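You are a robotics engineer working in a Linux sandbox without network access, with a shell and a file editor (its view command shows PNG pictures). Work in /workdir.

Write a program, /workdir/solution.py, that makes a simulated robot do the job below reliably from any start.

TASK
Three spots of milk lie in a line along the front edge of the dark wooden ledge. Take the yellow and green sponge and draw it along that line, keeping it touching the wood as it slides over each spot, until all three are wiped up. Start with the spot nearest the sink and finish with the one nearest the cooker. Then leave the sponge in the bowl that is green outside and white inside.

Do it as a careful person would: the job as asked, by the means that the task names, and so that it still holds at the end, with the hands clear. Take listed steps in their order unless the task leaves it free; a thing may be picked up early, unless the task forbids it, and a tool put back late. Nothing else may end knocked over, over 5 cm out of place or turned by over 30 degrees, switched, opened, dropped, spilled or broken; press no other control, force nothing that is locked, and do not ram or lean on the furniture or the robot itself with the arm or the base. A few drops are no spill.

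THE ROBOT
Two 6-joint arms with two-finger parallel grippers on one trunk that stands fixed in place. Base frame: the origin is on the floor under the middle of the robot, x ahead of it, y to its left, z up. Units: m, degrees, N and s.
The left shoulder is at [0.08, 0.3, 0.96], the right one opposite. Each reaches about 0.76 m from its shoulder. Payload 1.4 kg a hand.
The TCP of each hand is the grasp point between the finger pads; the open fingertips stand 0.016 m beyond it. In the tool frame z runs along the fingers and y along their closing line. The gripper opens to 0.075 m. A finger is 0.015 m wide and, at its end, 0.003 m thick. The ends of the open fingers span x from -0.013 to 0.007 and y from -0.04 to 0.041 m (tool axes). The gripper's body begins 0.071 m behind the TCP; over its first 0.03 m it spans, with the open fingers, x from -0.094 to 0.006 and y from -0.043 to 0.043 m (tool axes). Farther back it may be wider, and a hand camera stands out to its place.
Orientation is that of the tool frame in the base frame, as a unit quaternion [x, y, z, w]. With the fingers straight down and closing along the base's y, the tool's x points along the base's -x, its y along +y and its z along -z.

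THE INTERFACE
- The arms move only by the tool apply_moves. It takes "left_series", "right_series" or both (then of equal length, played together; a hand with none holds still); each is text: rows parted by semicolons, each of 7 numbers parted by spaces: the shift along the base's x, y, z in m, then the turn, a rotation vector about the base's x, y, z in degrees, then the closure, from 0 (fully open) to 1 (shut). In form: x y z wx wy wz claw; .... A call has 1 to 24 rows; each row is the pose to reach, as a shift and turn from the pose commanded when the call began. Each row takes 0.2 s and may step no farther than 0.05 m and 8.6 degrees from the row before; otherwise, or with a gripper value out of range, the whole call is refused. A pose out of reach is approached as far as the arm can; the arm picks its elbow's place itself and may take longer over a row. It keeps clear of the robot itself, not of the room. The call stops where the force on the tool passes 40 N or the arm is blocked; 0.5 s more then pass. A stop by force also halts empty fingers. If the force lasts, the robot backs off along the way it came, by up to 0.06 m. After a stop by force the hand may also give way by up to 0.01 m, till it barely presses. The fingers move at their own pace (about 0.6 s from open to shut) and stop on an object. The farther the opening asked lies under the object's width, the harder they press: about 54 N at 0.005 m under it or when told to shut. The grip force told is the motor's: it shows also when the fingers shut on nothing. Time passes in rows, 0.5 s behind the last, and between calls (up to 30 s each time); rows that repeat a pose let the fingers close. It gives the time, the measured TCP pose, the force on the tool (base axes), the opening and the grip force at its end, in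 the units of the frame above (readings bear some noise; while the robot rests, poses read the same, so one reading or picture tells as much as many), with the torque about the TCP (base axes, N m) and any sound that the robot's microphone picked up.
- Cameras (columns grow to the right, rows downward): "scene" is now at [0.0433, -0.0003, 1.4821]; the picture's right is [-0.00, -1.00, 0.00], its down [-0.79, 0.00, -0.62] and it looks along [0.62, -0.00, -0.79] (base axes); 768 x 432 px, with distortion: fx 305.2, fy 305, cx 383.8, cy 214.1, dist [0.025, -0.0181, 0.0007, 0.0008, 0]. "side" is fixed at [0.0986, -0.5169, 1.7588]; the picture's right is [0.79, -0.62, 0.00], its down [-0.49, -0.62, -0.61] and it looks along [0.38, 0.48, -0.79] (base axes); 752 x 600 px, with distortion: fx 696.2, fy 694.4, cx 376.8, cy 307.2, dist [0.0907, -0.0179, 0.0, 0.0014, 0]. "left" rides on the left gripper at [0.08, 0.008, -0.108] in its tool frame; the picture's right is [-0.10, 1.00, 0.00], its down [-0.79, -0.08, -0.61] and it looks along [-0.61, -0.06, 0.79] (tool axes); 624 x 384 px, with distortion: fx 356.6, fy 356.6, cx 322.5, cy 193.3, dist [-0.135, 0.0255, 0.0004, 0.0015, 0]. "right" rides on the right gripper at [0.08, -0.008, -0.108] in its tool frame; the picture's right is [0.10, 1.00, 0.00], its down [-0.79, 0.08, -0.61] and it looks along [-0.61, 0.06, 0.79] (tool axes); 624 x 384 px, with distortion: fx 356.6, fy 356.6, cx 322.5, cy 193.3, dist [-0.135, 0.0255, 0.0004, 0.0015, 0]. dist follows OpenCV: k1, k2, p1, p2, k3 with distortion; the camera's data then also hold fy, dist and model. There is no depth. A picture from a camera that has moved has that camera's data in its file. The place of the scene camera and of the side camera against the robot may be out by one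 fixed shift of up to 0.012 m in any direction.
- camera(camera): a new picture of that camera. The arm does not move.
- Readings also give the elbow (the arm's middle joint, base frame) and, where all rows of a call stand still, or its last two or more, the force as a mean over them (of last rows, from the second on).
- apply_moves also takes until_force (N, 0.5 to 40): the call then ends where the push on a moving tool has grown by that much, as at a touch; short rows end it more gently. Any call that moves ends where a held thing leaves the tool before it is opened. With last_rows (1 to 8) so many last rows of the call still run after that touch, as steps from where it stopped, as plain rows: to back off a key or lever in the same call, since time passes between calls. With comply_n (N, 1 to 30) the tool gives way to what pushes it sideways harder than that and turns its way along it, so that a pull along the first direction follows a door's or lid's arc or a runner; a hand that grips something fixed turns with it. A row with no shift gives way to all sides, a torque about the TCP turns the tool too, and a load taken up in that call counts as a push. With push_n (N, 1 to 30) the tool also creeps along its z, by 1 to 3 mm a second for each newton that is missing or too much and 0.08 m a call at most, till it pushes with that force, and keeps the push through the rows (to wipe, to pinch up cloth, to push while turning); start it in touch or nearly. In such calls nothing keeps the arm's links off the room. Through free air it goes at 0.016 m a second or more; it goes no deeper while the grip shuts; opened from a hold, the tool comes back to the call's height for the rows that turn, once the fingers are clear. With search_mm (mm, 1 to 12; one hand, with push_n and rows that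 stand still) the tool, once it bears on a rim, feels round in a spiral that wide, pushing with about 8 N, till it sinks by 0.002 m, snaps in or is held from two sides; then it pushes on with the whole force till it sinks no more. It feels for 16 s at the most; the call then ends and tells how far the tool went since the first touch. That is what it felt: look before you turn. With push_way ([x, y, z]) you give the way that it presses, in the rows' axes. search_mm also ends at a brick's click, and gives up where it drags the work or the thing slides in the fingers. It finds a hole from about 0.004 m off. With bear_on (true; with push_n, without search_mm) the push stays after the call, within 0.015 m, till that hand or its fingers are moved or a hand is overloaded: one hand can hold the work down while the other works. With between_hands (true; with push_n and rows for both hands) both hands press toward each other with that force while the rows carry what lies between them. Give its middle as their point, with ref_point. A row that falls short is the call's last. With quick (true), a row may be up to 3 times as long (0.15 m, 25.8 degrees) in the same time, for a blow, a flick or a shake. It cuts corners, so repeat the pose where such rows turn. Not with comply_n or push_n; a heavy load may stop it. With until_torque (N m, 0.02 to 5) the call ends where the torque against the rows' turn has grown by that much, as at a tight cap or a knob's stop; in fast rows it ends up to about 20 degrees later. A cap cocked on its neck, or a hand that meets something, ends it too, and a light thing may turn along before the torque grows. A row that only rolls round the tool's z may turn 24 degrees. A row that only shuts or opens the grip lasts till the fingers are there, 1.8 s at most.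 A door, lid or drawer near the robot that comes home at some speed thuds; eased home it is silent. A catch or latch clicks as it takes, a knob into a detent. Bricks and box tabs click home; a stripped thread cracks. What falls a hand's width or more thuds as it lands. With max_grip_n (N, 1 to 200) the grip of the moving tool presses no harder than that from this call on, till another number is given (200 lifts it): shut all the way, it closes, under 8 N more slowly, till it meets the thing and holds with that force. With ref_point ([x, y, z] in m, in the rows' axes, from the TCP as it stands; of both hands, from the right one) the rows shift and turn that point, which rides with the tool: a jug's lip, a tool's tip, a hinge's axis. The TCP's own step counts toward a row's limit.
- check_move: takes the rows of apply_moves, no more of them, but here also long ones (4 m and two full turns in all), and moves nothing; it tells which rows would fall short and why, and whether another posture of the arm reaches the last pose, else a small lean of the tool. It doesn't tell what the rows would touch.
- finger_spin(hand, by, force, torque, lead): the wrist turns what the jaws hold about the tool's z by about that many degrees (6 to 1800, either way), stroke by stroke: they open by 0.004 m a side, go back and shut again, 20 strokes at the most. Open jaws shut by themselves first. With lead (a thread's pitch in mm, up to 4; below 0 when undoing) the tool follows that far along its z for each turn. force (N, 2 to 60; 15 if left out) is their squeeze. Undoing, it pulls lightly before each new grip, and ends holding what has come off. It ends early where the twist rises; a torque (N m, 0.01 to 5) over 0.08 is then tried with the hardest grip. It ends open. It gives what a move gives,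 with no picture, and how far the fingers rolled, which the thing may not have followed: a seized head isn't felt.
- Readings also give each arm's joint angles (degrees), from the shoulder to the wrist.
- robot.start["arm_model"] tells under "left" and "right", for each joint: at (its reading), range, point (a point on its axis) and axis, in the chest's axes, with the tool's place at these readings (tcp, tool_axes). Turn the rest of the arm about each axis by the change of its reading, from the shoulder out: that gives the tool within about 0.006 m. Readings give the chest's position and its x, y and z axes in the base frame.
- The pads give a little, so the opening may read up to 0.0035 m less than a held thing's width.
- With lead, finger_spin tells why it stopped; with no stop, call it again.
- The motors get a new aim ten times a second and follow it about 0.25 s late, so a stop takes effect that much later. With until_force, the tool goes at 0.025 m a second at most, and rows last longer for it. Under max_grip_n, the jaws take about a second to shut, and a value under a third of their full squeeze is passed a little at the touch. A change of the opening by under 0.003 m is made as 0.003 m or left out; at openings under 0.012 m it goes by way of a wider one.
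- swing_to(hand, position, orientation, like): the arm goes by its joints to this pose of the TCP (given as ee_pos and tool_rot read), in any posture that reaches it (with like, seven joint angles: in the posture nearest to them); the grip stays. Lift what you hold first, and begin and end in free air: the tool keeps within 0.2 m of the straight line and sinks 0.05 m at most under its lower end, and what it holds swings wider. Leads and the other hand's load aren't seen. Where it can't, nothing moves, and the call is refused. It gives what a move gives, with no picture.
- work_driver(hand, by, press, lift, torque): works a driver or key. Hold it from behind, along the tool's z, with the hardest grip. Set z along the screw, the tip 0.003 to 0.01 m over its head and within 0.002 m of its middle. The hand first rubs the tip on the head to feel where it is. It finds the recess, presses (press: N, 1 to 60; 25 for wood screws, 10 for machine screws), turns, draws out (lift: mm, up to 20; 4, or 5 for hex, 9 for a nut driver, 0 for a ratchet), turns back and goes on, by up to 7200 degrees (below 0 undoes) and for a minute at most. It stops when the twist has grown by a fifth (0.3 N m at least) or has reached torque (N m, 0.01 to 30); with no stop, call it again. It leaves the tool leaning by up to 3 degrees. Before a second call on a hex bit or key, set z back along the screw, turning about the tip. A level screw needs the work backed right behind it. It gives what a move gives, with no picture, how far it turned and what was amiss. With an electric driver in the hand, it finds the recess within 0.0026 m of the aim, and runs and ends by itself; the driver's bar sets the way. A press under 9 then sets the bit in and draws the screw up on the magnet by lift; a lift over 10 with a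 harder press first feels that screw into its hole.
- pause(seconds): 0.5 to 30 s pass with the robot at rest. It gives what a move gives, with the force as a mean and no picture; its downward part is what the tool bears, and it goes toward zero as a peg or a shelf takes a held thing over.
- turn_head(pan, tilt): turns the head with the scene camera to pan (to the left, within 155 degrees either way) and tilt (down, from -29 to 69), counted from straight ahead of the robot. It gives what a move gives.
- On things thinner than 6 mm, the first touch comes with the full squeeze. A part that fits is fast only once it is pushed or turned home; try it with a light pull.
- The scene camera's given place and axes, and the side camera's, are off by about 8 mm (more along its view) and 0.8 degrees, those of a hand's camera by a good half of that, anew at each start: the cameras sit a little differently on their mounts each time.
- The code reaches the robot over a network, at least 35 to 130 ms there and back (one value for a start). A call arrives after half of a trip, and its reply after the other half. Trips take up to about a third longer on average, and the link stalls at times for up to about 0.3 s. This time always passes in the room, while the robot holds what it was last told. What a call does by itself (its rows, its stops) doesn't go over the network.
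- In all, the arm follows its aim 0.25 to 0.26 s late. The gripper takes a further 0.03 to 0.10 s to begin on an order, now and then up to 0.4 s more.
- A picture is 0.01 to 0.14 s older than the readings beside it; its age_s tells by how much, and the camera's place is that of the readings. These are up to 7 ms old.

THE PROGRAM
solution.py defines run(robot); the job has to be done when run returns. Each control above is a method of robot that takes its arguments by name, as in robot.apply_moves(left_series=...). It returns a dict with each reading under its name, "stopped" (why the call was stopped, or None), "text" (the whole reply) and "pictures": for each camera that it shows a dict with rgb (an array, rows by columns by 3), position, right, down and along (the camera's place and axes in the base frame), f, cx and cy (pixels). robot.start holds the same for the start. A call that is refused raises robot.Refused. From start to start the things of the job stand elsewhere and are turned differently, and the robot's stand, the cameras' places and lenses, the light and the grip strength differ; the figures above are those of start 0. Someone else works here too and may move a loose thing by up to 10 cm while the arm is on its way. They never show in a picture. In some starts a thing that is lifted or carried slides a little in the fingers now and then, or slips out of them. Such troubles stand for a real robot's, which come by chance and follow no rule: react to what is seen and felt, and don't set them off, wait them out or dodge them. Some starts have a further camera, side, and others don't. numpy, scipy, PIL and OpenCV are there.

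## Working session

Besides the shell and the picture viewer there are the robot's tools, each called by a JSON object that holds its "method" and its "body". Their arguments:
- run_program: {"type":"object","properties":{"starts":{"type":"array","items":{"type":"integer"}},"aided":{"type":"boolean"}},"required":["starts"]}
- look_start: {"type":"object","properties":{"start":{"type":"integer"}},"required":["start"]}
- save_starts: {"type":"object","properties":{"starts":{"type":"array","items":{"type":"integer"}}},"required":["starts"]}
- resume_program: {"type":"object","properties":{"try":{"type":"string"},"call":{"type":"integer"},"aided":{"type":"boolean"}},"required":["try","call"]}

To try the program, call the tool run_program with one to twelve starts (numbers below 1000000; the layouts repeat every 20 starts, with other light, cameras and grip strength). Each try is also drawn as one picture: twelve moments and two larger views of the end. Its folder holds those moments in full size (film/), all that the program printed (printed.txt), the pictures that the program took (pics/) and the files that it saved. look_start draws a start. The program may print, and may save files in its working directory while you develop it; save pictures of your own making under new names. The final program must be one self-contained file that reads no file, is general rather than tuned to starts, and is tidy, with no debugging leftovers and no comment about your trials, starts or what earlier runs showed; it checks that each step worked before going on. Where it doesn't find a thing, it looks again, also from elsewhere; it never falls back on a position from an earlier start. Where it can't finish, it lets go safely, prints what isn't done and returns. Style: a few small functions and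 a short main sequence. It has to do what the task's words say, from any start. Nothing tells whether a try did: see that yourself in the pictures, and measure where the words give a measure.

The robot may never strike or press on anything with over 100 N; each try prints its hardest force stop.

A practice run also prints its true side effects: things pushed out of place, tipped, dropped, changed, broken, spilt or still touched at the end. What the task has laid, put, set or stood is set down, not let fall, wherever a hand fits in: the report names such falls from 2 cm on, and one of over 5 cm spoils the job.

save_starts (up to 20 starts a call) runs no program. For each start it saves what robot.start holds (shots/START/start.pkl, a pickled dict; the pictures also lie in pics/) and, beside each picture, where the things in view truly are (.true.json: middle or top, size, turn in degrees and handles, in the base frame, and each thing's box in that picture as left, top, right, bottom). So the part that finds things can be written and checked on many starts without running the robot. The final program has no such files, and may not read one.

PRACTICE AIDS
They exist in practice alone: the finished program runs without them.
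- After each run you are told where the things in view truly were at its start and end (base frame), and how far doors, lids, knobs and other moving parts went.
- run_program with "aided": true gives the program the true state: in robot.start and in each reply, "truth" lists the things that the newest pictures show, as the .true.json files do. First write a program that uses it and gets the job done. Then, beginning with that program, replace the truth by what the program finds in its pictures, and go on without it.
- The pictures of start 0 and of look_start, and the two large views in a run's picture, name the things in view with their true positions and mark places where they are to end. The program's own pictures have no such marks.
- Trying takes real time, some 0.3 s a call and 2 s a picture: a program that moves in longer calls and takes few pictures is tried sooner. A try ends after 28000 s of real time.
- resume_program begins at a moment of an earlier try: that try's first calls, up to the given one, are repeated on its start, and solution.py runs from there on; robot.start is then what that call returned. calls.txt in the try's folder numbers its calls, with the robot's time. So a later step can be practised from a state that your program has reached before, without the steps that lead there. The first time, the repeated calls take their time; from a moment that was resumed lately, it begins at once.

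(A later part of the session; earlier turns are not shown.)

{"method": "run_program", "body": {"starts": [0,1,3,4,5,6,7,8,9,10], "aided": true}}

```text
start 0: the program ran to its end; ended at 129 s after 96 calls; force stops 0; side effects: none; picture: runs/006_start0/film.png
truly, at the start (base frame, m): sponge middle [0.447, -0.117, 0.926]; cereal bowl middle [0.54, -0.319, 0.944], turned 118.0 degrees; spinach leaf middle [0.746, 0.272, 0.918], turned -69.0 degrees; seasoning jar middle [0.693, 0.088, 0.973], turned -20.0 degrees
truly, at the end (base frame, m): sponge middle [0.539, -0.32, 0.951]; cereal bowl middle [0.54, -0.319, 0.944], turned 118.0 degrees
truly, parts that move: salt canister spout turns from 0 (shut) to 60 (open) degrees: -0 at the start, -0 to -0 on the way, -0 at the end; seasoning jar flip lid turns from 0 (shut) to 150 (open) degrees: -0 at the start, -0 to -0 on the way, -0 at the end
2.4] w=0.0413 gf=8.4  
         #78 r rows=1 t=107.0 p=[0.4721, -0.0429, 0.9449] ang=[-21.9  29.   -1.7] F=[-6.9, -5.1, -2.9] w=0.0413 gf=8.1  
         #79 r rows=3 t=108.2 p=[0.4496, -0.0597, 0.9551] ang=[-21.8  28.5  -2.5] F=[4.6, 4.6, 1.3] w=0.0413 gf=8.4  
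         #80 r rows=2 t=109.2 p=[0.4488, -0.0604, 0.9548] ang=[-21.8  28.4  -2.5] F=[4.7, 3.0, 0.7] w=0.0413 gf=7.8  
         #81 r rows=2 t=110.2 p=[0.4472, -0.0613, 0.9554] ang=[-21.8  28.3  -2.7] F=[1.7, 0.8, -1.2] w=0.0413 gf=7.8  
         #82 r rows=2 t=111.2 p=[0.4478, -0.0602, 0.9598] ang=[-21.9  28.4  -2.6] F=[-2.4, -2.0, -2.7] w=0.0413 gf=7.9  
         #83 r rows=12 t=114.3 p=[0.5412, -0.3198, 1.0153] ang=[-3.1 27.7 -1.2] F=[-9.1, -0.1, -5.8] w=0.0413 gf=7.5  
         #84 r rows=1 t=115.1 p=[0.5412, -0.3198, 1.0153] ang=[-3.1 27.7 -1.2] F=[-5.9, 0.0, -3.2] w=0.0413 gf=8.4  
         #85 r rows=2 t=116.1 p=[0.5484, -0.321, 1.0151] ang=[-3.1 28.3 -1.2] F=[-6.1, 0.4, -3.9] w=0.0413 gf=7.4  
         #86 pic 17 scene sponge [0.543, -0.321, 1.015] yaw -3 top 1.033 bowl [0.54, -0.319, 0.944]
[ 116.1] bowl over [ 0.531 -0.316  0.978] [ 0.533 -0.317  0.978] [-2.0588  0.    ] 0.342
[ 116.1] align [0.002 0.    0.   ] believed [ 0.5343 -0.3166  1.015 ]
         #87 r rows=1 t=117.4 p=[0.5415, -0.3198, 1.0049] ang=[-3.  26.8 -1.3] F=[9.1, -0.3, 3.0] w=0.0413 gf=7.5  
         #88 r rows=2 t=118.4 p=[0.5428, -0.3203, 1.0185] ang=[-3.1 27.8 -1.2] F=[-4.0, 0.0, -3.8] w=0.0413 gf=7.6  
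         #89 r rows=2 t=119.4 p=[0.5432, -0.3203, 1.0186] ang=[-3.1 27.9 -1.2] F=[-0.1, 1.0, -0.3] w=0.0413 gf=8.0  
         #90 r rows=2 t=120.4 p=[0.5429, -0.3207, 1.0085] ang=[-3.1 27.4 -1.2] F=[6.5, 0.5, 1.7] w=0.0413 gf=7.9  
         #91 r rows=8 t=122.6 p=[0.5428, -0.3211, 0.9509] ang=[-3.1 27.7 -1.2] F=[8.3, 0.0, 2.6] w=0.0413 gf=7.9  
[ 122.6] down right pose=[ 0.5267 -0.3165  0.9577] ang=[-2.5 29.7 -0.5] lag=[-0.3 -0.6 -2.7] F=[8.3, 0.0, 2.6] w=0.0413 gf=7.9
         #92 r rows=1 t=124.1 p=[0.5429, -0.3206, 0.9503] ang=[-3.1 27.7 -1.4] F=[0.6, -0.6, 0.5] w=0.075 gf=0.0  
         #93 r rows=6 t=125.9 p=[0.4958, -0.3178, 1.0126] ang=[-3.1 28.1 -1.5] F=[4.0, -0.3, 1.1] w=0.075 gf=0.1  
         #94 r rows=8 t=128.1 p=[0.287, -0.4059, 1.0155] ang=[-11.1  18.7  -1.9] F=[3.7, 0.0, 3.3] w=0.075 gf=0.0  
         #96 pic 18 scene sponge [0.539, -0.32, 0.951] yaw -2 top 0.969 bowl [0.54, -0.319, 0.944]
[ 129.2] scene sponge=None bowl=[ 0.529 -0.316  0.978] spots=[[0.471, 0.24], [0.472, 0.119], [0.471, -0.001]] milk=0

start 1: the program ran to its end; ended at 117 s after 89 calls; force stops 0; side effects: none; picture: runs/006_start1/film.png
truly, at the start (base frame, m): sponge middle [0.559, -0.03, 0.926]; cereal bowl middle [0.51, -0.236, 0.944], turned -1.0 degrees; seasoning jar middle [0.693, 0.188, 0.973], turned -20.0 degrees; seasoning jar flip lid middle [0.693, 0.188, 1.04], turned to -0.0 degrees (shut 0.0, open 150.0); spinach leaf middle [0.746, 0.372, 0.918], turned -69.0 degrees
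truly, at the end (base frame, m): sponge middle [0.507, -0.237, 0.951]; cereal bowl middle [0.51, -0.236, 0.944], turned -1.0 degrees
truly, parts that move: seasoning jar flip lid turns from 0 (shut) to 150 (open) degrees: -0 at the start, -0 to -0 on the way, -0 at the end; salt canister spout turns from 0 (shut) to 60 (open) degrees: -0 at the start, -0 to -0 on the way, -0 at the end
, 0.926] yaw 25 top 0.942 bowl [0.51, -0.236, 0.944]
         #71 r rows=4 t=95.8 p=[0.4506, 0.0272, 0.9305] ang=[27.  24.2 -0.7] F=[-5.6, -2.9, 0.1] w=0.075 gf=0.0  
         #72 r rows=2 t=96.8 p=[0.4547, 0.0247, 0.9251] ang=[26.8 24.4 -0.8] F=[-0.2, -0.4, 1.2] w=0.075 gf=0.2  
         #73 r rows=1 t=98.0 p=[0.4551, 0.0251, 0.9245] ang=[26.8 24.4 -0.8] F=[-3.0, -2.2, 0.8] w=0.0425 gf=7.1  
         #74 r rows=1 t=98.7 p=[0.4522, 0.0242, 0.9406] ang=[27.  23.8 -0.9] F=[-7.9, -7.2, -4.2] w=0.0425 gf=6.8  
         #75 r rows=3 t=99.9 p=[0.4305, 0.0053, 0.9493] ang=[27.1 23.1 -1.1] F=[6.2, 5.4, 2.5] w=0.0425 gf=6.8  
         #76 r rows=2 t=100.9 p=[0.4305, 0.0056, 0.9526] ang=[27.1 23.1 -1.1] F=[-1.2, -1.3, -1.6] w=0.0425 gf=6.7  
         #77 r rows=12 t=103.9 p=[0.5225, -0.2523, 1.0098] ang=[ 7.8 23.4 -2.9] F=[-7.9, -0.4, -4.0] w=0.0425 gf=7.0  
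         #78 r rows=1 t=104.7 p=[0.5226, -0.2523, 1.0099] ang=[ 7.8 23.4 -2.9] F=[-6.2, 0.0, -3.5] w=0.0425 gf=6.8  
         #79 pic 18 scene sponge [0.518, -0.25, 1.009] yaw 6 top 1.029 bowl [0.51, -0.236, 0.944]
[ 104.7] bowl over [ 0.518 -0.25   0.978] [ 0.519 -0.251  0.978] [6.0798 0.    ] 0.342
[ 104.7] align [ 0.0052 -0.004   0.    ] believed [ 0.5185 -0.2527  1.0136]
         #80 r rows=1 t=105.9 p=[0.5196, -0.2494, 1.0026] ang=[ 8.1 23.3 -3. ] F=[5.3, 0.6, 1.6] w=0.0425 gf=7.1  
         #81 r rows=2 t=106.8 p=[0.5157, -0.2444, 1.0072] ang=[ 8.2 23.3 -2.8] F=[0.7, -0.2, -1.1] w=0.0425 gf=7.0  
         #82 r rows=2 t=107.8 p=[0.5166, -0.2443, 1.0126] ang=[ 8.2 23.7 -2.8] F=[-0.9, 0.0, -2.1] w=0.0425 gf=7.0  
         #83 r rows=2 t=108.8 p=[0.5165, -0.2444, 1.0125] ang=[ 8.2 23.7 -2.8] F=[4.0, 0.1, 0.6] w=0.0425 gf=7.0  
         #84 r rows=9 t=111.2 p=[0.5164, -0.2458, 0.9491] ang=[ 8.  24.  -2.8] F=[8.9, 1.3, 3.4] w=0.0425 gf=7.4  
[ 111.2] down right pose=[ 0.5136 -0.2506  0.9597] ang=[ 6.1 29.5  0.1] lag=[-0.4 -0.2 -0.6] F=[8.9, 1.3, 3.4] w=0.0425 gf=7.4
         #85 r rows=1 t=112.1 p=[0.5158, -0.246, 0.9476] ang=[ 8.  23.9 -2.7] F=[4.0, 0.3, 0.6] w=0.075 gf=0.1  
         #86 r rows=6 t=113.9 p=[0.47, -0.2519, 1.0074] ang=[ 8.  23.4 -2.7] F=[5.5, 0.6, 1.7] w=0.075 gf=0.1  
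         #87 r rows=9 t=116.3 p=[0.2772, -0.3998, 1.0128] ang=[-8.5 15.8 -4.6] F=[2.8, 0.6, 0.1] w=0.075 gf=0.1  
         #89 pic 19 scene sponge [0.507, -0.237, 0.951] yaw 13 top 0.97 bowl [0.51, -0.236, 0.944]
[ 117.4] scene sponge=None bowl=[ 0.514 -0.249  0.978] spots=[[0.484, 0.341], [0.487, 0.217], [0.485, 0.093]] milk=0

start 3: the program ran to its end; ended at 123 s after 96 calls; force stops 0; side effects: none; picture: runs/006_start3/film.png
truly, at the start (base frame, m): sponge middle [0.533, 0.037, 0.926]; cereal bowl middle [0.456, -0.15, 0.944], turned 68.0 degrees; spinach leaf middle [0.672, -0.467, 0.979], turned 10.0 degrees; spinach leaf middle [0.679, -0.48, 0.98], turned -169.0 degrees; spinach leaf middle [0.689, -0.44, 0.971], turned -47.0 degrees; spinach leaf middle [0.693, -0.429, 0.977], turned -42.0 degrees; spinach leaf middle [0.68, -0.512, 0.974], turned -140.0 degrees; spinach leaf middle [0.692, -0.524, 0.967], turned -154.0 degrees; spinach leaf middle [0.717, -0.408, 0.973], turned 107.0 degrees; spinach leaf middle [0.718, -0.415, 0.975], turned 104.0 degrees; spinach leaf middle [0.704, -0.54, 0.972], turned -126.0 degrees; frying pan middle [0.674, -0.497, 0.979], turned -78.0 degrees; spinach leaf middle [0.712, -0.536, 0.973], turned -133.0 degrees; spinach leaf middle [0.729, -0.464, 0.971], turned -22.0 degrees; spinach leaf middle [0.747, -0.406, 0.964], turned -108.0 degrees; spinach leaf middle [0.736, -0.497, 0.982], turned 121.0 degrees
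truly, at the end (base frame, m): sponge middle [0.446, -0.152, 0.952]; cereal bowl middle [0.456, -0.15, 0.944], turned 68.0 degrees; spinach leaf middle [0.672, -0.467, 0.979], turned 10.0 degrees; spinach leaf middle [0.679, -0.48, 0.98], turned -169.0 degrees; spinach leaf middle [0.68, -0.512, 0.974], turned -140.0 degrees; spinach leaf middle [0.689, -0.44, 0.971], turned -47.0 degrees; spinach leaf middle [0.693, -0.429, 0.977], turned -42.0 degrees; spinach leaf middle [0.692, -0.524, 0.967], turned -154.0 degrees; spinach leaf middle [0.717, -0.408, 0.973], turned 107.0 degrees; spinach leaf middle [0.718, -0.415, 0.975], turned 104.0 degrees; spinach leaf middle [0.704, -0.54, 0.972], turned -126.0 degrees; spinach leaf middle [0.712, -0.536, 0.973], turned -133.0 degrees
truly, parts that move: salt canister spout turns from 0 (shut) to 60 (open) degrees: -0 at the start, -0 to -0 on the way, -0 at the end; seasoning jar flip lid turns from 0 (shut) to 150 (open) degrees: -0 at the start, -0 to -0 on the way, -0 at the end
.6  0.7] F=[-0.1, 0.3, 1.5] w=0.075 gf=0.0  
         #78 r rows=1 t=100.7 p=[0.4026, 0.0495, 0.9299] ang=[11.5 20.7  0.9] F=[-2.6, -2.1, 1.1] w=0.0424 gf=7.8  
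         #79 r rows=1 t=101.5 p=[0.4016, 0.0485, 0.9488] ang=[11.4 20.5  0.7] F=[-4.9, -5.7, -3.1] w=0.0424 gf=7.7  
         #80 r rows=3 t=102.7 p=[0.383, 0.0277, 0.9556] ang=[11.4 19.6  0.1] F=[6.2, 7.1, 2.7] w=0.0424 gf=7.0  
         #81 r rows=2 t=103.7 p=[0.3818, 0.0264, 0.9575] ang=[11.4 19.4  0. ] F=[0.8, 2.1, -1.1] w=0.0424 gf=7.4  
         #82 r rows=2 t=104.6 p=[0.381, 0.0252, 0.9578] ang=[11.4 19.2 -0.2] F=[-0.5, 0.6, -1.8] w=0.0424 gf=7.7  
         #83 r rows=2 t=105.6 p=[0.3811, 0.0259, 0.9623] ang=[11.5 19.4  0. ] F=[-0.7, -0.3, -2.0] w=0.0424 gf=7.1  
         #84 r rows=11 t=108.4 p=[0.4607, -0.1559, 1.0174] ang=[22.3 19.9  1.1] F=[-7.1, -2.6, -3.5] w=0.0424 gf=7.9  
         #85 r rows=1 t=109.2 p=[0.4607, -0.1559, 1.0174] ang=[22.3 19.9  1.1] F=[-5.7, -2.5, -2.4] w=0.0424 gf=7.6  
         #86 r rows=2 t=110.2 p=[0.4639, -0.1537, 1.0177] ang=[22.5 20.3  1.1] F=[-4.1, -1.3, -2.5] w=0.0424 gf=7.4  
         #87 pic 20 scene sponge [0.461, -0.153, 1.014] yaw 21 top 1.032 bowl [0.456, -0.15, 0.944]
[ 110.2] bowl over [ 0.455 -0.149  0.978] [ 0.455 -0.146  0.978] [21.2946  0.    ] 0.227
[ 110.2] align [0.   0.01 0.  ] believed [ 0.455  -0.1456  1.0147]
         #88 r rows=1 t=111.5 p=[0.4652, -0.1646, 1.0119] ang=[22.5 19.5  1.1] F=[8.7, 3.8, 3.3] w=0.0424 gf=7.6  
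         #89 r rows=2 t=112.5 p=[0.4654, -0.1671, 1.014] ang=[22.4 19.8  1. ] F=[3.3, 0.7, -0.1] w=0.0424 gf=7.0  
         #90 r rows=2 t=113.4 p=[0.4633, -0.1678, 1.0147] ang=[22.5 19.3  1. ] F=[-0.2, 0.9, -1.6] w=0.0424 gf=7.4  
         #91 r rows=9 t=115.8 p=[0.4644, -0.1662, 0.9564] ang=[22.6 20.4  1. ] F=[4.6, 2.5, 2.3] w=0.0424 gf=7.4  
[ 115.8] down right pose=[ 0.4518 -0.1495  0.9603] ang=[21.2 24.  -0.3] lag=[ 0.5  0.9 -0.1] F=[4.6, 2.5, 2.3] w=0.0424 gf=7.4
         #92 r rows=1 t=117.2 p=[0.4646, -0.1658, 0.9565] ang=[22.6 20.4  1. ] F=[-1.2, -0.1, 0.2] w=0.075 gf=0.0  
         #93 r rows=6 t=119.0 p=[0.4243, -0.1803, 1.0171] ang=[22.6 20.1  1.2] F=[5.8, 3.0, 1.9] w=0.075 gf=0.0  
         #94 r rows=10 t=121.6 p=[0.2837, -0.4171, 1.0174] ang=[-8.6 16.4 -1. ] F=[2.7, -0.5, 0.8] w=0.075 gf=0.2  
         #96 pic 21 scene sponge [0.446, -0.152, 0.952] yaw 38 top 0.985 bowl [0.456, -0.15, 0.944]
[ 122.7] scene sponge=None bowl=[ 0.45  -0.147  0.978] spots=[[0.429, 0.345], [0.43, 0.224], [0.428, 0.102]] milk=0

start 4: the program ran to its end; ended at 297 s after 199 calls; force stops 0; side effects: sponge was laid on the spill, not wiped over it; picture: runs/006_start4/film.png
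truly, at the start (base frame, m): sponge middle [0.631, -0.108, 0.926]; cereal bowl middle [0.619, -0.294, 0.944], turned 89.0 degrees
truly, at the end (base frame, m): sponge middle [0.622, -0.078, 0.943]; cereal bowl middle [0.619, -0.294, 0.944], turned 89.0 degrees
truly, parts that move: salt canister spout turns from 0 (shut) to 60 (open) degrees: -0 at the start, -0 to -0 on the way, -0 at the end; seasoning jar flip lid turns from 0 (shut) to 150 (open) degrees: -0 at the start, -0 to -0 on the way, -0 at the end
e sponge=Sponge(p=array([ 0.6326, -0.0711,  0.91  ]), yaw=-58.85200040583935, rest=90) bowl=[ 0.632 -0.292  0.978] spots=[[0.54, 0.259], [0.541, 0.135], [0.539, 0.01]] milk=3
[ 275.5] fetch left inf Held(ang=[-0. -0.  0.] p=[-0.004  0.     0.023] yaw=-59 rest=90) 
[        carry (inf, left, Held(ang=[-0. -0.  0.] p=[-0.004  0.     0.023] yaw=-59 rest=90), None, None) 
[        slide (1.353, right, Held(ang=[90. 45.  0.] p=[0.     0.0016 0.0303] yaw=-59 rest=90), [ 0.51 -0.1   0.91], -40.000)
         #188 r rows=16 t=280.6 p=[0.5458, -0.1153, 1.0326] ang=[27.9 48.4  1.2] F=[-8.5, -4.3, -4.6] w=0.075 gf=0.0  
         #189 pic 54 right sponge [0.621, -0.08, 0.943] yaw -62 top 0.975 bowl [0.619, -0.294, 0.944]
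[ 280.6] sight offset [-7.2 -2.1 -2.7] twist [-3.3  2.6  2.1] share 0.879 right pose=[ 0.553  -0.1132  1.0353] ang=[30.  44.4 -0.4] lag=[ 0.6 -1.1  1.8] F=[-8.5, -4.3, -4.6] w=0.075 gf=0.0
         #190 r rows=3 t=281.9 p=[0.5682, -0.1064, 1.0031] ang=[29.  48.5  1.8] F=[-8.3, -2.3, -1.2] w=0.075 gf=0.0  
         #191 r rows=2 t=282.9 p=[0.5709, -0.1063, 1.0038] ang=[28.9 48.9  1.8] F=[-5.4, -1.4, -1.9] w=0.075 gf=0.1  
         #192 pic 55 right sponge [0.621, -0.08, 0.943] yaw -62 top 0.975 bowl [0.619, -0.294, 0.944]
[ 282.9] sight offset [-6.1 -0.   0.6] twist [-2.2  1.9  4.5] share 0.921 right pose=[ 0.577  -0.1063  1.0032] ang=[33.4 46.1  0.9] lag=[-2.8 -0.8  1.7] F=[-5.4, -1.4, -1.9] w=0.075 gf=0.1
         #193 pic 56 scene sponge [0.621, -0.08, 0.943] yaw -62 top 0.975 bowl [0.619, -0.294, 0.944]
         #194 r rows=1 t=284.3 p=[0.5731, -0.1054, 1.0045] ang=[29.1 49.1  1.6] F=[-6.2, -2.2, -2.5] w=0.055 gf=0.1  
         #195 r rows=12 t=287.3 p=[0.636, -0.0691, 0.9646] ang=[27.4 51.7  0.6] F=[-12.7, -5.8, -0.1] w=0.055 gf=0.0  
[ 287.3] pressed right pose=[ 0.6421 -0.0691  0.964 ] ang=[31.9 49.  -0.4] lag=[ 8.1  1.1 23.7] F=[-12.7, -5.8, -0.1] w=0.055 gf=0.0
         #196 r rows=16 t=291.1 p=[0.5058, -0.0986, 0.9366] ang=[45.1 47.4  0.3] F=[4.2, 1.8, 1.1] w=0.055 gf=0.1  
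[ 291.1] dragged right pose=[ 0.5119 -0.0986  0.936 ] ang=[49.6 44.4  0.2] lag=[ 0.9  0.2 -4.3] F=[4.2, 1.8, 1.1] w=0.055 gf=0.1
         #197 r rows=1 t=292.0 p=[0.5057, -0.0983, 0.9367] ang=[45.3 47.4  0.6] F=[3.8, 1.5, -0.3] w=0.075 gf=0.1  
         #198 r rows=6 t=293.8 p=[0.4596, -0.133, 0.999] ang=[45.  47.6  0.5] F=[3.7, 1.4, 1.1] w=0.075 gf=0.0  
         #199 r rows=15 t=297.4 p=[0.2634, -0.398, 1.0189] ang=[-14.2  21.7   2.6] F=[-0.6, 2.4, -3.1] w=0.075 gf=0.1

start 5: the program ran to its end; ended at 101 s after 76 calls; force stops 0; side effects: none; picture: runs/006_start5/film.png
truly, at the start (base frame, m): sponge middle [0.503, -0.057, 0.926]; cereal bowl middle [0.52, -0.212, 0.944], turned 11.0 degrees; seasoning jar middle [0.693, 0.138, 0.973], turned -20.0 degrees; spinach leaf middle [0.746, 0.322, 0.918], turned -69.0 degrees; seasoning jar flip lid middle [0.693, 0.138, 1.04], turned to -0.0 degrees (shut 0.0, open 150.0)
truly, at the end (base frame, m): sponge middle [0.519, -0.208, 0.951]; cereal bowl middle [0.52, -0.212, 0.944], turned 11.0 degrees
truly, parts that move: seasoning jar flip lid turns from 0 (shut) to 150 (open) degrees: -0 at the start, -0 to -0 on the way, -0 at the end; salt canister spout turns from 0 (shut) to 60 (open) degrees: -0 at the start, -0 to -0 on the way, -0 at the end
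9.9  1.6] F=[-11.8, -8.4, -4.3] w=0.0414 gf=8.6  
         #58 r rows=3 t=78.8 p=[0.434, -0.034, 0.9533] ang=[-5.4 19.2  0.9] F=[5.4, 4.6, 2.2] w=0.0414 gf=7.9  
         #59 r rows=2 t=79.8 p=[0.4321, -0.0342, 0.9531] ang=[-5.4 18.9  0.7] F=[0.0, 0.6, -2.6] w=0.0414 gf=8.0  
         #60 r rows=2 t=80.8 p=[0.4337, -0.0336, 0.9586] ang=[-5.4 19.2  0.9] F=[-5.9, -5.2, -4.0] w=0.0414 gf=8.0  
         #61 r rows=11 t=83.6 p=[0.5249, -0.2267, 1.0161] ang=[ 6.1 24.3  2.3] F=[-8.4, -0.8, -4.4] w=0.0414 gf=8.0  
         #62 r rows=1 t=84.4 p=[0.5252, -0.2264, 1.0164] ang=[ 6.1 24.3  2.3] F=[-6.3, -0.9, -2.9] w=0.0414 gf=7.3  
         #63 r rows=2 t=85.4 p=[0.5303, -0.2255, 1.018] ang=[ 6.1 24.9  2.3] F=[-6.5, -1.7, -3.6] w=0.0414 gf=7.6  
         #64 r rows=2 t=86.4 p=[0.5301, -0.2249, 1.0136] ang=[ 6.3 24.8  2.3] F=[2.5, 0.0, 2.0] w=0.0414 gf=7.7  
         #65 r rows=2 t=87.4 p=[0.5298, -0.224, 1.0137] ang=[ 6.4 24.8  2.2] F=[0.8, -0.3, -0.4] w=0.0414 gf=7.7  
         #66 pic 13 scene sponge [0.525, -0.225, 1.014] yaw 11 top 1.033 bowl [0.52, -0.212, 0.944]
[  87.4] bowl over [ 0.513 -0.208  0.978] [ 0.514 -0.209  0.978] [11.3342  5.    ] 0.545
[  87.4] align [ 0.004 -0.015  0.   ] believed [ 0.5153 -0.2087  1.0147]
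         #67 r rows=1 t=88.8 p=[0.5245, -0.209, 1.0096] ang=[ 6.8 24.   2.7] F=[-0.6, -0.4, -2.0] w=0.0414 gf=8.2  
         #68 r rows=2 t=89.8 p=[0.5232, -0.2094, 1.0131] ang=[ 6.8 23.9  2.7] F=[-0.5, 0.0, -0.8] w=0.0414 gf=8.0  
         #69 r rows=2 t=90.8 p=[0.5237, -0.2081, 1.0191] ang=[ 6.7 24.4  2.8] F=[-3.0, -0.5, -3.0] w=0.0414 gf=8.1  
         #70 r rows=2 t=91.8 p=[0.5235, -0.2077, 1.0169] ang=[ 6.8 24.3  2.8] F=[5.9, 0.9, 1.5] w=0.0414 gf=8.3  
         #71 r rows=9 t=94.2 p=[0.524, -0.2083, 0.9491] ang=[ 6.7 24.6  2.8] F=[5.5, 0.3, 1.4] w=0.0414 gf=8.1  
[  94.2] down right pose=[ 0.509  -0.2089  0.9567] ang=[11.5 28.6  0.3] lag=[ 0.5  0.  -3.4] F=[5.5, 0.3, 1.4] w=0.0414 gf=8.1
         #72 r rows=1 t=95.2 p=[0.5237, -0.2084, 0.9486] ang=[ 6.7 24.4  2.8] F=[4.8, 1.6, 0.7] w=0.075 gf=0.0  
         #73 r rows=6 t=97.0 p=[0.4787, -0.2186, 1.0089] ang=[ 6.6 24.7  2.8] F=[3.9, 0.8, -0.1] w=0.075 gf=0.1  
         #74 r rows=9 t=99.5 p=[0.2856, -0.4035, 1.0109] ang=[-14.9  15.8   0.3] F=[3.7, -0.7, 2.1] w=0.075 gf=0.0  
         #76 pic 14 scene sponge [0.519, -0.208, 0.951] yaw 11 top 0.969 bowl [0.52, -0.212, 0.944]
[ 100.5] scene sponge=None bowl=[ 0.508 -0.207  0.978] spots=[[0.477, 0.316], [0.476, 0.189], [0.473, 0.061]] milk=0

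start 6: the program ran to its end; ended at 125 s after 93 calls; force stops 0; side effects: none; picture: runs/006_start6/film.png
truly, at the start (base frame, m): sponge middle [0.5, -0.06, 0.926]; cereal bowl middle [0.462, -0.235, 0.944], turned 171.0 degrees; spinach leaf middle [0.722, -0.517, 0.979], turned 10.0 degrees; spinach leaf middle [0.741, -0.514, 0.948], turned 135.0 degrees; spinach leaf middle [0.729, -0.53, 0.98], turned -169.0 degrees; spinach leaf middle [0.739, -0.49, 0.971], turned -47.0 degrees; spinach leaf middle [0.741, -0.518, 0.954], turned 171.0 degrees; spinach leaf middle [0.75, -0.473, 0.964], turned 161.0 degrees; spinach leaf middle [0.736, -0.51, 0.968], turned -41.0 degrees; spinach leaf middle [0.743, -0.479, 0.977], turned -42.0 degrees; spinach leaf middle [0.73, -0.562, 0.974], turned -140.0 degrees; spinach leaf middle [0.758, -0.474, 0.969], turned -26.0 degrees; spinach leaf middle [0.768, -0.467, 0.955], turned 122.0 degrees; spinach leaf middle [0.767, -0.458, 0.973], turned 107.0 degrees; spinach leaf middle [0.768, -0.465, 0.975], turned 104.0 degrees; spinach leaf middle [0.742, -0.574, 0.967], turned -154.0 degrees
truly, at the end (base frame, m): sponge middle [0.461, -0.236, 0.951]; cereal bowl middle [0.462, -0.235, 0.944], turned 171.0 degrees
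truly, parts that move: salt canister spout turns from 0 (shut) to 60 (open) degrees: -0 at the start, -0 to -0 on the way, -0 at the end; seasoning jar flip lid turns from 0 (shut) to 150 (open) degrees: -0 at the start, -0 to -0 on the way, -0 at the end
        #76 pic 15 right sponge [0.449, -0.001, 0.926] yaw 10 top 0.942 bowl [0.462, -0.235, 0.944]
[ 104.0] sight offset [ 6.7 -1.8 -5.5] twist [-0.1 -3.5 -5.2] share 0.943 right pose=[ 0.4314 -0.0032  0.9708] ang=[ 9.  24.2 -0.3] lag=[-1.8  0.5  5.1] F=[-4.4, -3.0, -1.0] w=0.075 gf=0.1
         #77 pic 16 scene sponge [0.449, -0.001, 0.926] yaw 10 top 0.942 bowl [0.462, -0.235, 0.944]
         #78 r rows=4 t=105.9 p=[0.451, -0.0035, 0.9375] ang=[14.  21.5  0.6] F=[-0.5, 0.2, 1.6] w=0.075 gf=0.1  
         #79 r rows=2 t=106.9 p=[0.4536, -0.004, 0.9297] ang=[14.  21.3  0.6] F=[-0.3, 0.0, 0.8] w=0.075 gf=0.0  
         #80 r rows=1 t=108.1 p=[0.4536, -0.004, 0.9286] ang=[13.9 21.1  0.8] F=[-2.4, -0.3, 2.4] w=0.0425 gf=8.3  
         #81 r rows=1 t=109.0 p=[0.4514, -0.0052, 0.9471] ang=[14.  20.7  0.6] F=[-9.7, -7.5, -3.6] w=0.0422 gf=7.8  
         #82 r rows=3 t=110.2 p=[0.4275, -0.0253, 0.9554] ang=[13.9 19.7  0.1] F=[7.2, 6.6, 2.9] w=0.0422 gf=7.9  
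         #83 r rows=2 t=111.2 p=[0.4283, -0.0231, 0.9612] ang=[14.2 20.2  0.4] F=[4.4, 3.6, 1.8] w=0.0422 gf=7.4  
         #84 r rows=11 t=114.1 p=[0.4632, -0.2383, 1.0152] ang=[14.3 20.8  0.3] F=[-9.9, -0.4, -5.4] w=0.0422 gf=7.2  
         #85 r rows=1 t=114.9 p=[0.4633, -0.2385, 1.0153] ang=[14.3 20.8  0.3] F=[-5.2, -0.6, -3.6] w=0.0422 gf=7.9  
         #86 pic 17 scene sponge [0.459, -0.237, 1.012] yaw 10 top 1.03 bowl [0.462, -0.235, 0.944]
[ 114.9] bowl over [ 0.463 -0.238  0.978] [ 0.462 -0.236  0.978] [9.0319 0.    ] 0.227
[ 114.9] align [ 0.    -0.003  0.   ] believed [ 0.4606 -0.2361  1.0138]
         #87 r rows=1 t=116.2 p=[0.4653, -0.2381, 1.015] ang=[14.3 20.8  0.3] F=[-5.1, -0.2, -3.2] w=0.0422 gf=8.0  
         #88 r rows=8 t=118.5 p=[0.4657, -0.2374, 0.9536] ang=[14.3 20.   0.5] F=[7.6, 0.7, 2.6] w=0.0422 gf=7.6  
[ 118.5] down right pose=[ 0.459  -0.2386  0.9591] ang=[ 9.1 23.4 -0.3] lag=[-0.1  0.  -1.4] F=[7.6, 0.7, 2.6] w=0.0422 gf=7.6
         #89 r rows=1 t=119.5 p=[0.4655, -0.2375, 0.9529] ang=[14.3 19.9  0.5] F=[3.1, 0.7, 1.5] w=0.075 gf=0.0  
         #90 r rows=6 t=121.3 p=[0.4236, -0.2438, 1.0131] ang=[14.3 19.5  0.6] F=[1.6, -0.1, -1.0] w=0.075 gf=0.1  
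         #91 r rows=8 t=123.6 p=[0.2804, -0.4016, 1.0152] ang=[-4.6 17.  -0.7] F=[1.2, 0.8, 0.5] w=0.075 gf=0.0  
         #93 pic 18 scene sponge [0.461, -0.236, 0.951] yaw 11 top 0.969 bowl [0.462, -0.235, 0.944]
[ 124.7] scene sponge=None bowl=[ 0.459 -0.235  0.978] spots=[[0.484, 0.292], [0.485, 0.172], [0.481, 0.049]] milk=0

start 7: the program ran to its end; ended at 156 s after 120 calls; force stops 0; side effects: none; picture: runs/006_start7/film.png
truly, at the start (base frame, m): sponge middle [0.579, 0.012, 0.926]; cereal bowl middle [0.572, -0.18, 0.944], turned -32.0 degrees; seasoning jar middle [0.693, 0.188, 0.973], turned -20.0 degrees; seasoning jar flip lid middle [0.693, 0.188, 1.04], turned to -0.0 degrees (shut 0.0, open 150.0); spinach leaf middle [0.746, 0.372, 0.918], turned -69.0 degrees
truly, at the end (base frame, m): sponge middle [0.562, -0.179, 0.952]; cereal bowl middle [0.572, -0.18, 0.944], turned -32.0 degrees; spinach leaf middle [0.722, -0.467, 0.979], turned 10.0 degrees; spinach leaf middle [0.729, -0.48, 0.98], turned -169.0 degrees; spinach leaf middle [0.739, -0.44, 0.971], turned -47.0 degrees; spinach leaf middle [0.73, -0.512, 0.974], turned -140.0 degrees; spinach leaf middle [0.736, -0.46, 0.968], turned -41.0 degrees
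truly, parts that move: seasoning jar flip lid turns from 0 (shut) to 150 (open) degrees: -0 at the start, -0 to -0 on the way, -0 at the end; salt canister spout turns from 0 (shut) to 60 (open) degrees: -0 at the start, -0 to -0 on the way, -0 at the end
942 bowl [0.572, -0.18, 0.944]
         #102 r rows=4 t=133.6 p=[0.449, 0.0658, 0.9433] ang=[ 1.8 37.9  3. ] F=[-5.4, -5.8, -0.6] w=0.075 gf=0.0  
         #103 r rows=2 t=134.6 p=[0.45, 0.0657, 0.9359] ang=[ 1.7 38.   3.1] F=[1.3, 2.5, 2.6] w=0.075 gf=0.0  
         #104 r rows=1 t=135.6 p=[0.4503, 0.0661, 0.9357] ang=[ 1.7 38.   3.1] F=[-2.6, -3.4, 0.6] w=0.0424 gf=7.0  
         #105 r rows=1 t=136.4 p=[0.4485, 0.0645, 0.9539] ang=[ 1.6 37.5  2.7] F=[-0.8, 0.2, 0.2] w=0.0424 gf=6.7  
         #106 r rows=3 t=137.6 p=[0.4284, 0.0448, 0.9601] ang=[ 1.7 36.9  2. ] F=[5.3, 8.0, 1.6] w=0.0424 gf=6.6  
         #107 r rows=2 t=138.5 p=[0.4275, 0.043, 0.9589] ang=[ 1.7 36.5  1.6] F=[-0.1, -1.0, -2.3] w=0.0424 gf=6.8  
         #108 r rows=2 t=139.5 p=[0.429, 0.0445, 0.9667] ang=[ 1.7 36.9  2. ] F=[-0.3, -0.5, -2.6] w=0.0424 gf=7.2  
         #109 r rows=11 t=142.5 p=[0.5681, -0.1795, 1.0221] ang=[15.1 37.6  2.7] F=[-12.2, -2.6, -5.9] w=0.0424 gf=6.9  
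         #110 r rows=1 t=143.3 p=[0.5682, -0.1793, 1.0224] ang=[15.  37.6  2.6] F=[-6.2, -1.5, -2.4] w=0.0424 gf=6.8  
         #111 r rows=2 t=144.3 p=[0.5715, -0.1785, 1.0202] ang=[15.  37.8  2.7] F=[-6.2, -1.9, -3.1] w=0.0424 gf=6.8  
         #112 pic 22 scene sponge [0.57, -0.18, 1.007] yaw 14 top 1.026 bowl [0.572, -0.18, 0.944]
[ 144.3] bowl over [ 0.556 -0.185  0.978] [ 0.558 -0.183  0.978] [13.2213  0.    ] 0.514
[ 144.3] align [-0.008  0.011  0.   ] believed [ 0.5582 -0.1831  1.013 ]
         #113 r rows=1 t=145.6 p=[0.5756, -0.1904, 1.0236] ang=[15.1 38.1  2.7] F=[-8.7, -0.6, -4.2] w=0.0424 gf=6.6  
         #114 r rows=2 t=146.6 p=[0.5769, -0.1908, 1.022] ang=[15.  38.   2.6] F=[-6.9, -1.0, -3.3] w=0.0424 gf=7.1  
         #115 r rows=8 t=148.8 p=[0.5788, -0.1899, 0.961] ang=[15.2 37.7  2.9] F=[6.2, 1.7, 3.5] w=0.0424 gf=7.1  
[ 148.8] down right pose=[ 0.5536 -0.1844  0.9602] ang=[13.  37.9 -0.1] lag=[1.5 1.5 0.3] F=[6.2, 1.7, 3.5] w=0.0424 gf=7.1
         #116 r rows=1 t=149.8 p=[0.578, -0.1896, 0.9603] ang=[15.5 37.7  2.7] F=[6.3, 1.3, 1.5] w=0.0749 gf=0.0  
         #117 r rows=6 t=151.6 p=[0.5267, -0.2001, 1.0216] ang=[15.4 37.8  2.8] F=[5.6, 0.8, 3.2] w=0.075 gf=0.0  
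         #118 r rows=11 t=154.3 p=[0.2985, -0.407, 1.0216] ang=[-7.8 18.8  2.3] F=[2.6, -2.4, 2.9] w=0.075 gf=0.0  
         #120 pic 23 scene sponge [0.562, -0.179, 0.952] yaw 29 top 0.985 bowl [0.572, -0.18, 0.944]
[ 155.4] scene sponge=None bowl=[ 0.552 -0.183  0.978] spots=[[0.473, 0.35], [0.472, 0.228], [0.467, 0.102]] milk=0

start 8: the program ran to its end; ended at 202 s after 154 calls; force stops 0; side effects: none; picture: runs/006_start8/film.png
truly, at the start (base frame, m): sponge middle [0.517, -0.097, 0.926]; cereal bowl middle [0.65, -0.242, 0.944], turned 71.0 degrees
truly, at the end (base frame, m): sponge middle [0.655, -0.248, 0.951]; cereal bowl middle [0.651, -0.244, 0.944], turned 67.0 degrees
truly, parts that move: salt canister spout turns from 0 (shut) to 60 (open) degrees: -0 at the start, -0 to -0 on the way, -0 at the end; seasoning jar flip lid turns from 0 (shut) to 150 (open) degrees: -0 at the start, -0 to -0 on the way, -0 at the end; egg carton lid turns from 0 (shut) to 165 (open) degrees: 6.9 at the start, 6.9 to 6.9 on the way, 6.9 at the end
, -0.6, 0.9] w=0.0394 gf=9.2 stopped in row 1 (right hand): the held thing left the tool; the commanded pose is now the measured one ['stopped in row 1 (right hand): the held thing left the tool; the commanded pose is now the measured one']
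         #138 r rows=1 t=180.4 p=[0.5066, 0.003, 0.9446] ang=[ 0.2 35.5 -1.4] F=[-10.6, -8.2, -3.7] w=0.0394 gf=8.2  
         #139 r rows=3 t=181.7 p=[0.4824, -0.0138, 0.9544] ang=[ 0.3 34.7 -2. ] F=[9.1, 7.5, 2.9] w=0.0394 gf=8.1  
         #140 r rows=2 t=182.7 p=[0.4814, -0.0153, 0.9546] ang=[ 0.3 34.4 -2.2] F=[-0.6, 0.2, -2.4] w=0.0394 gf=7.8  
         #141 r rows=2 t=183.7 p=[0.4833, -0.0132, 0.9643] ang=[ 0.3 35.  -1.7] F=[-1.1, -1.4, -2.5] w=0.0394 gf=7.9  
         #142 r rows=2 t=184.7 p=[0.4835, -0.0135, 0.9643] ang=[ 0.3 35.  -1.7] F=[3.3, 2.9, 0.9] w=0.0394 gf=8.1  
         #143 r rows=12 t=187.8 p=[0.648, -0.2473, 1.0238] ang=[ 4.7 49.7 -1. ] F=[-10.6, -1.0, -3.8] w=0.0394 gf=8.2  
         #144 r rows=1 t=188.6 p=[0.648, -0.2475, 1.0238] ang=[ 4.7 49.7 -1. ] F=[-5.0, -0.5, -2.1] w=0.0394 gf=7.7  
         #145 r rows=2 t=189.6 p=[0.6536, -0.2474, 1.0293] ang=[ 4.7 50.7 -1.1] F=[-6.3, -0.3, -1.9] w=0.0394 gf=8.0  
         #146 r rows=2 t=190.6 p=[0.6532, -0.2467, 1.0248] ang=[ 4.7 50.3 -1.1] F=[2.4, 0.4, 1.1] w=0.0394 gf=8.0  
         #147 pic 24 scene sponge [0.648, -0.248, 1.021] yaw 6 top 1.047 bowl [0.65, -0.242, 0.944]
[ 190.6] bowl over [ 0.64  -0.246  0.978] [ 0.642 -0.248  0.978] [ 5.1048 15.    ] 1.780
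[ 190.6] align [-0.0055 -0.001   0.    ] believed [ 0.6435 -0.2475  1.0231]
         #148 r rows=1 t=192.0 p=[0.6534, -0.2452, 1.0261] ang=[ 4.9 50.4 -1.1] F=[-8.3, -1.4, -2.9] w=0.0394 gf=8.1  
         #149 r rows=9 t=194.4 p=[0.6576, -0.2449, 0.9564] ang=[ 4.9 50.7 -1.1] F=[6.2, 1.4, 2.7] w=0.0394 gf=8.4  
[ 194.4] down right pose=[ 0.6369 -0.2471  0.9599] ang=[ 4.9 53.1 -0.1] lag=[ 2.4 -0.6  1.2] F=[6.2, 1.4, 2.7] w=0.0394 gf=8.4
         #150 r rows=1 t=196.3 p=[0.6576, -0.2456, 0.9566] ang=[ 4.7 50.8 -1.1] F=[-0.2, -0.8, 0.6] w=0.0749 gf=0.0  
         #151 r rows=7 t=198.3 p=[0.5863, -0.2513, 1.0181] ang=[ 4.8 51.  -1.1] F=[4.6, 0.0, -0.5] w=0.0749 gf=0.0  
         #152 r rows=11 t=201.2 p=[0.2932, -0.3993, 1.0164] ang=[-10.2  18.   -1.9] F=[4.8, -1.0, 2.9] w=0.0749 gf=0.1  
         #154 pic 25 scene sponge [0.655, -0.248, 0.951] yaw 2 top 0.974 bowl [0.651, -0.244, 0.944]
[ 202.3] scene sponge=None bowl=[ 0.64  -0.248  0.978] spots=[[0.531, 0.297], [0.53, 0.174], [0.525, 0.05]] milk=0

start 9: the program ran to its end; ended at 105 s after 81 calls; force stops 0; side effects: none; picture: runs/006_start9/film.png
truly, at the start (base frame, m): sponge middle [0.473, -0.028, 0.926]; cereal bowl middle [0.516, -0.178, 0.944], turned -88.0 degrees; seasoning jar middle [0.693, 0.188, 0.973], turned -20.0 degrees; seasoning jar flip lid middle [0.693, 0.188, 1.04], turned to -0.0 degrees (shut 0.0, open 150.0); spinach leaf middle [0.746, 0.372, 0.918], turned -69.0 degrees
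truly, at the end (base frame, m): sponge middle [0.517, -0.182, 0.951]; cereal bowl middle [0.516, -0.178, 0.944], turned -88.0 degrees; spinach leaf middle [0.722, -0.467, 0.979], turned 10.0 degrees; spinach leaf middle [0.729, -0.48, 0.98], turned -169.0 degrees; spinach leaf middle [0.739, -0.44, 0.971], turned -47.0 degrees; spinach leaf middle [0.73, -0.512, 0.974], turned -140.0 degrees
truly, parts that move: seasoning jar flip lid turns from 0 (shut) to 150 (open) degrees: -0 at the start, -0 to -0 on the way, -0 at the end; salt canister spout turns from 0 (shut) to 60 (open) degrees: -0 at the start, -0 to -0 on the way, -0 at the end
23.   3.7] F=[0.7, 0.8, 1.4] w=0.0749 gf=0.0  
         #63 r rows=2 t=82.2 p=[0.4497, 0.032, 0.9307] ang=[18.2 22.7  3.7] F=[3.9, 4.0, 4.7] w=0.0749 gf=0.1  
         #64 r rows=1 t=83.3 p=[0.4508, 0.0312, 0.9306] ang=[18.1 23.2  3.3] F=[1.3, 2.2, 2.8] w=0.0422 gf=7.9  
         #65 r rows=1 t=84.1 p=[0.4501, 0.0314, 0.9491] ang=[18.2 23.3  3.4] F=[-8.9, -6.7, -3.4] w=0.0422 gf=7.5  
         #66 r rows=3 t=85.4 p=[0.4264, 0.0116, 0.954] ang=[18.  22.1  3. ] F=[4.2, 4.1, 2.0] w=0.0422 gf=7.4  
         #67 r rows=2 t=86.4 p=[0.4271, 0.0115, 0.9611] ang=[18.1 22.3  3.1] F=[-2.0, -1.8, -2.3] w=0.0422 gf=7.9  
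         #68 r rows=11 t=89.3 p=[0.5161, -0.1742, 1.0193] ang=[14.4 27.2  3.4] F=[-9.9, -2.9, -4.8] w=0.0422 gf=7.3  
         #69 r rows=1 t=90.1 p=[0.5165, -0.1745, 1.0198] ang=[14.4 27.4  3.4] F=[-5.3, -1.5, -2.9] w=0.0422 gf=7.4  
         #70 r rows=2 t=91.2 p=[0.5206, -0.1746, 1.0197] ang=[14.3 27.5  3.4] F=[-4.1, -0.7, -1.9] w=0.0422 gf=7.9  
         #71 pic 17 scene sponge [0.517, -0.175, 1.013] yaw 16 top 1.033 bowl [0.516, -0.178, 0.944]
[  91.2] bowl over [ 0.499 -0.173  0.978] [ 0.498 -0.173  0.978] [16.1577  5.    ] 0.545
[  91.2] align [0.0005 0.009  0.    ] believed [ 0.499  -0.1724  1.0164]
         #72 r rows=1 t=92.6 p=[0.5195, -0.1811, 1.0145] ang=[14.4 26.6  3.3] F=[9.9, 2.6, 4.7] w=0.0422 gf=7.3  
         #73 r rows=2 t=93.6 p=[0.5185, -0.1852, 1.0157] ang=[14.4 26.3  3.4] F=[-1.2, -0.6, -1.7] w=0.0422 gf=7.4  
         #74 r rows=2 t=94.7 p=[0.5196, -0.1849, 1.0291] ang=[14.4 27.5  3.4] F=[-5.8, -0.9, -2.9] w=0.0422 gf=7.9  
         #75 r rows=2 t=95.8 p=[0.5208, -0.1844, 1.0229] ang=[14.4 27.2  3.4] F=[0.3, 0.5, 1.2] w=0.0422 gf=7.9  
         #76 r rows=9 t=98.2 p=[0.5212, -0.1846, 0.9546] ang=[14.4 27.1  3.4] F=[7.6, 2.3, 2.4] w=0.0422 gf=7.7  
[  98.2] down right pose=[ 0.4956 -0.1746  0.958 ] ang=[15.5 28.4 -0.4] lag=[ 1.1 -0.3 -2.1] F=[7.6, 2.3, 2.4] w=0.0422 gf=7.7
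         #77 r rows=1 t=99.2 p=[0.5205, -0.1841, 0.9526] ang=[14.6 27.   3.6] F=[1.9, 0.6, -0.3] w=0.0749 gf=0.1  
         #78 r rows=6 t=101.1 p=[0.4772, -0.1942, 1.0112] ang=[14.3 26.5  3.6] F=[7.8, 1.6, 2.7] w=0.0749 gf=0.0  
         #79 r rows=11 t=104.0 p=[0.2971, -0.4103, 1.0141] ang=[-11.4  17.    2.6] F=[5.0, -2.1, 2.2] w=0.0749 gf=0.1  
         #81 pic 18 scene sponge [0.517, -0.182, 0.951] yaw 15 top 0.97 bowl [0.516, -0.178, 0.944]
[ 105.1] scene sponge=None bowl=[ 0.497 -0.173  0.978] spots=[[0.462, 0.354], [0.464, 0.23], [0.462, 0.108]] milk=0

start 10: the program ran to its end; ended at 160 s after 122 calls; force stops 0; side effects: none; picture: runs/006_start10/film.png
truly, at the start (base frame, m): sponge middle [0.495, -0.034, 0.926]; cereal bowl middle [0.668, -0.113, 0.944], turned -10.0 degrees
truly, at the end (base frame, m): sponge middle [0.669, -0.106, 0.951]; cereal bowl middle [0.667, -0.113, 0.944], turned -10.0 degrees
truly, parts that move: salt canister spout turns from 0 (shut) to 60 (open) degrees: -0 at the start, -0 to -0 on the way, -0 at the end; seasoning jar flip lid turns from 0 (shut) to 150 (open) degrees: -0 at the start, -0 to -0 on the way, -0 at the end
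3, -5.2, -3.3] w=0.0422 gf=6.6  
         #104 r rows=3 t=136.8 p=[0.4688, 0.0496, 0.9649] ang=[ 7.4 45.5  1.6] F=[5.2, 6.6, 1.5] w=0.0422 gf=6.3  
         #105 r rows=2 t=137.8 p=[0.4684, 0.0489, 0.9651] ang=[ 7.4 45.3  1.4] F=[-4.3, -5.2, -4.7] w=0.0422 gf=6.6  
         #106 r rows=2 t=138.8 p=[0.4692, 0.0506, 0.9739] ang=[ 7.4 45.6  1.7] F=[-1.6, -2.2, -3.4] w=0.0422 gf=7.1  
         #107 r rows=2 t=139.8 p=[0.4692, 0.0506, 0.9739] ang=[ 7.4 45.7  1.7] F=[3.7, 3.1, 1.3] w=0.0422 gf=6.9  
         #108 r rows=11 t=142.6 p=[0.6701, -0.103, 1.0409] ang=[17.7 57.7  2.1] F=[-3.5, -1.4, -1.5] w=0.0422 gf=6.2  
         #109 r rows=1 t=143.4 p=[0.6688, -0.1035, 1.0394] ang=[17.5 57.1  2.1] F=[-11.2, -3.6, -5.2] w=0.0422 gf=6.6  
         #110 r rows=2 t=144.4 p=[0.6701, -0.1034, 1.0309] ang=[17.6 56.4  2.2] F=[3.5, 1.1, 2.2] w=0.0422 gf=6.5  
         #111 r rows=2 t=145.5 p=[0.6703, -0.1029, 1.0351] ang=[17.6 56.7  2.1] F=[-7.9, -1.9, -2.2] w=0.0422 gf=7.4  
         #112 pic 18 scene sponge [0.669, -0.104, 1.009] yaw 19 top 1.032 bowl [0.668, -0.113, 0.944]
[ 145.5] bowl over [ 0.69  -0.099  0.978] [ 0.693 -0.099  0.978] [17.6191 10.    ] 1.985
[ 145.5] align None believed [ 0.6933 -0.0988  1.0222]
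         #113 r rows=1 t=146.7 p=[0.6678, -0.1037, 1.0207] ang=[17.6 54.9  2.2] F=[10.5, 4.1, 2.2] w=0.0422 gf=6.5  
         #114 r rows=2 t=147.8 p=[0.6653, -0.1035, 1.0522] ang=[17.6 57.1  2.1] F=[-13.5, -4.9, -5.6] w=0.0422 gf=6.7  
         #115 r rows=2 t=148.8 p=[0.667, -0.1044, 1.0129] ang=[17.5 54.4  2.1] F=[14.1, 4.3, 3.0] w=0.0422 gf=6.9  
         #116 r rows=2 t=149.9 p=[0.667, -0.1028, 1.0448] ang=[17.7 56.4  2.1] F=[-11.1, -2.8, -5.7] w=0.0422 gf=6.6  
         #117 r rows=10 t=152.5 p=[0.6701, -0.1029, 0.9711] ang=[17.5 57.1  2.1] F=[8.9, 3.4, 2.4] w=0.0422 gf=6.8  
[ 152.5] down right pose=[ 0.6883 -0.1003  0.9631] ang=[17.2 55.5  0.1] lag=[3.  0.2 4.7] F=[8.9, 3.4, 2.4] w=0.0422 gf=6.8
         #118 r rows=1 t=153.5 p=[0.6709, -0.1035, 0.9692] ang=[17.7 57.4  2.2] F=[6.0, 2.1, 2.6] w=0.0747 gf=0.0  
         #119 r rows=7 t=155.5 p=[0.5978, -0.1261, 1.0314] ang=[17.7 57.4  2.2] F=[5.8, 2.2, 0.7] w=0.0751 gf=0.0  
         #120 r rows=15 t=159.1 p=[0.2545, -0.4047, 1.0288] ang=[-9.7 20.5  2.3] F=[2.9, -1.9, 2.6] w=0.0751 gf=0.0  
         #122 pic 19 scene sponge [0.669, -0.106, 0.951] yaw 17 top 0.975 bowl [0.667, -0.113, 0.944]
[ 160.2] scene sponge=None bowl=[ 0.687 -0.095  0.978] spots=[[0.554, 0.363], [0.556, 0.24], [0.553, 0.117]] milk=0
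```

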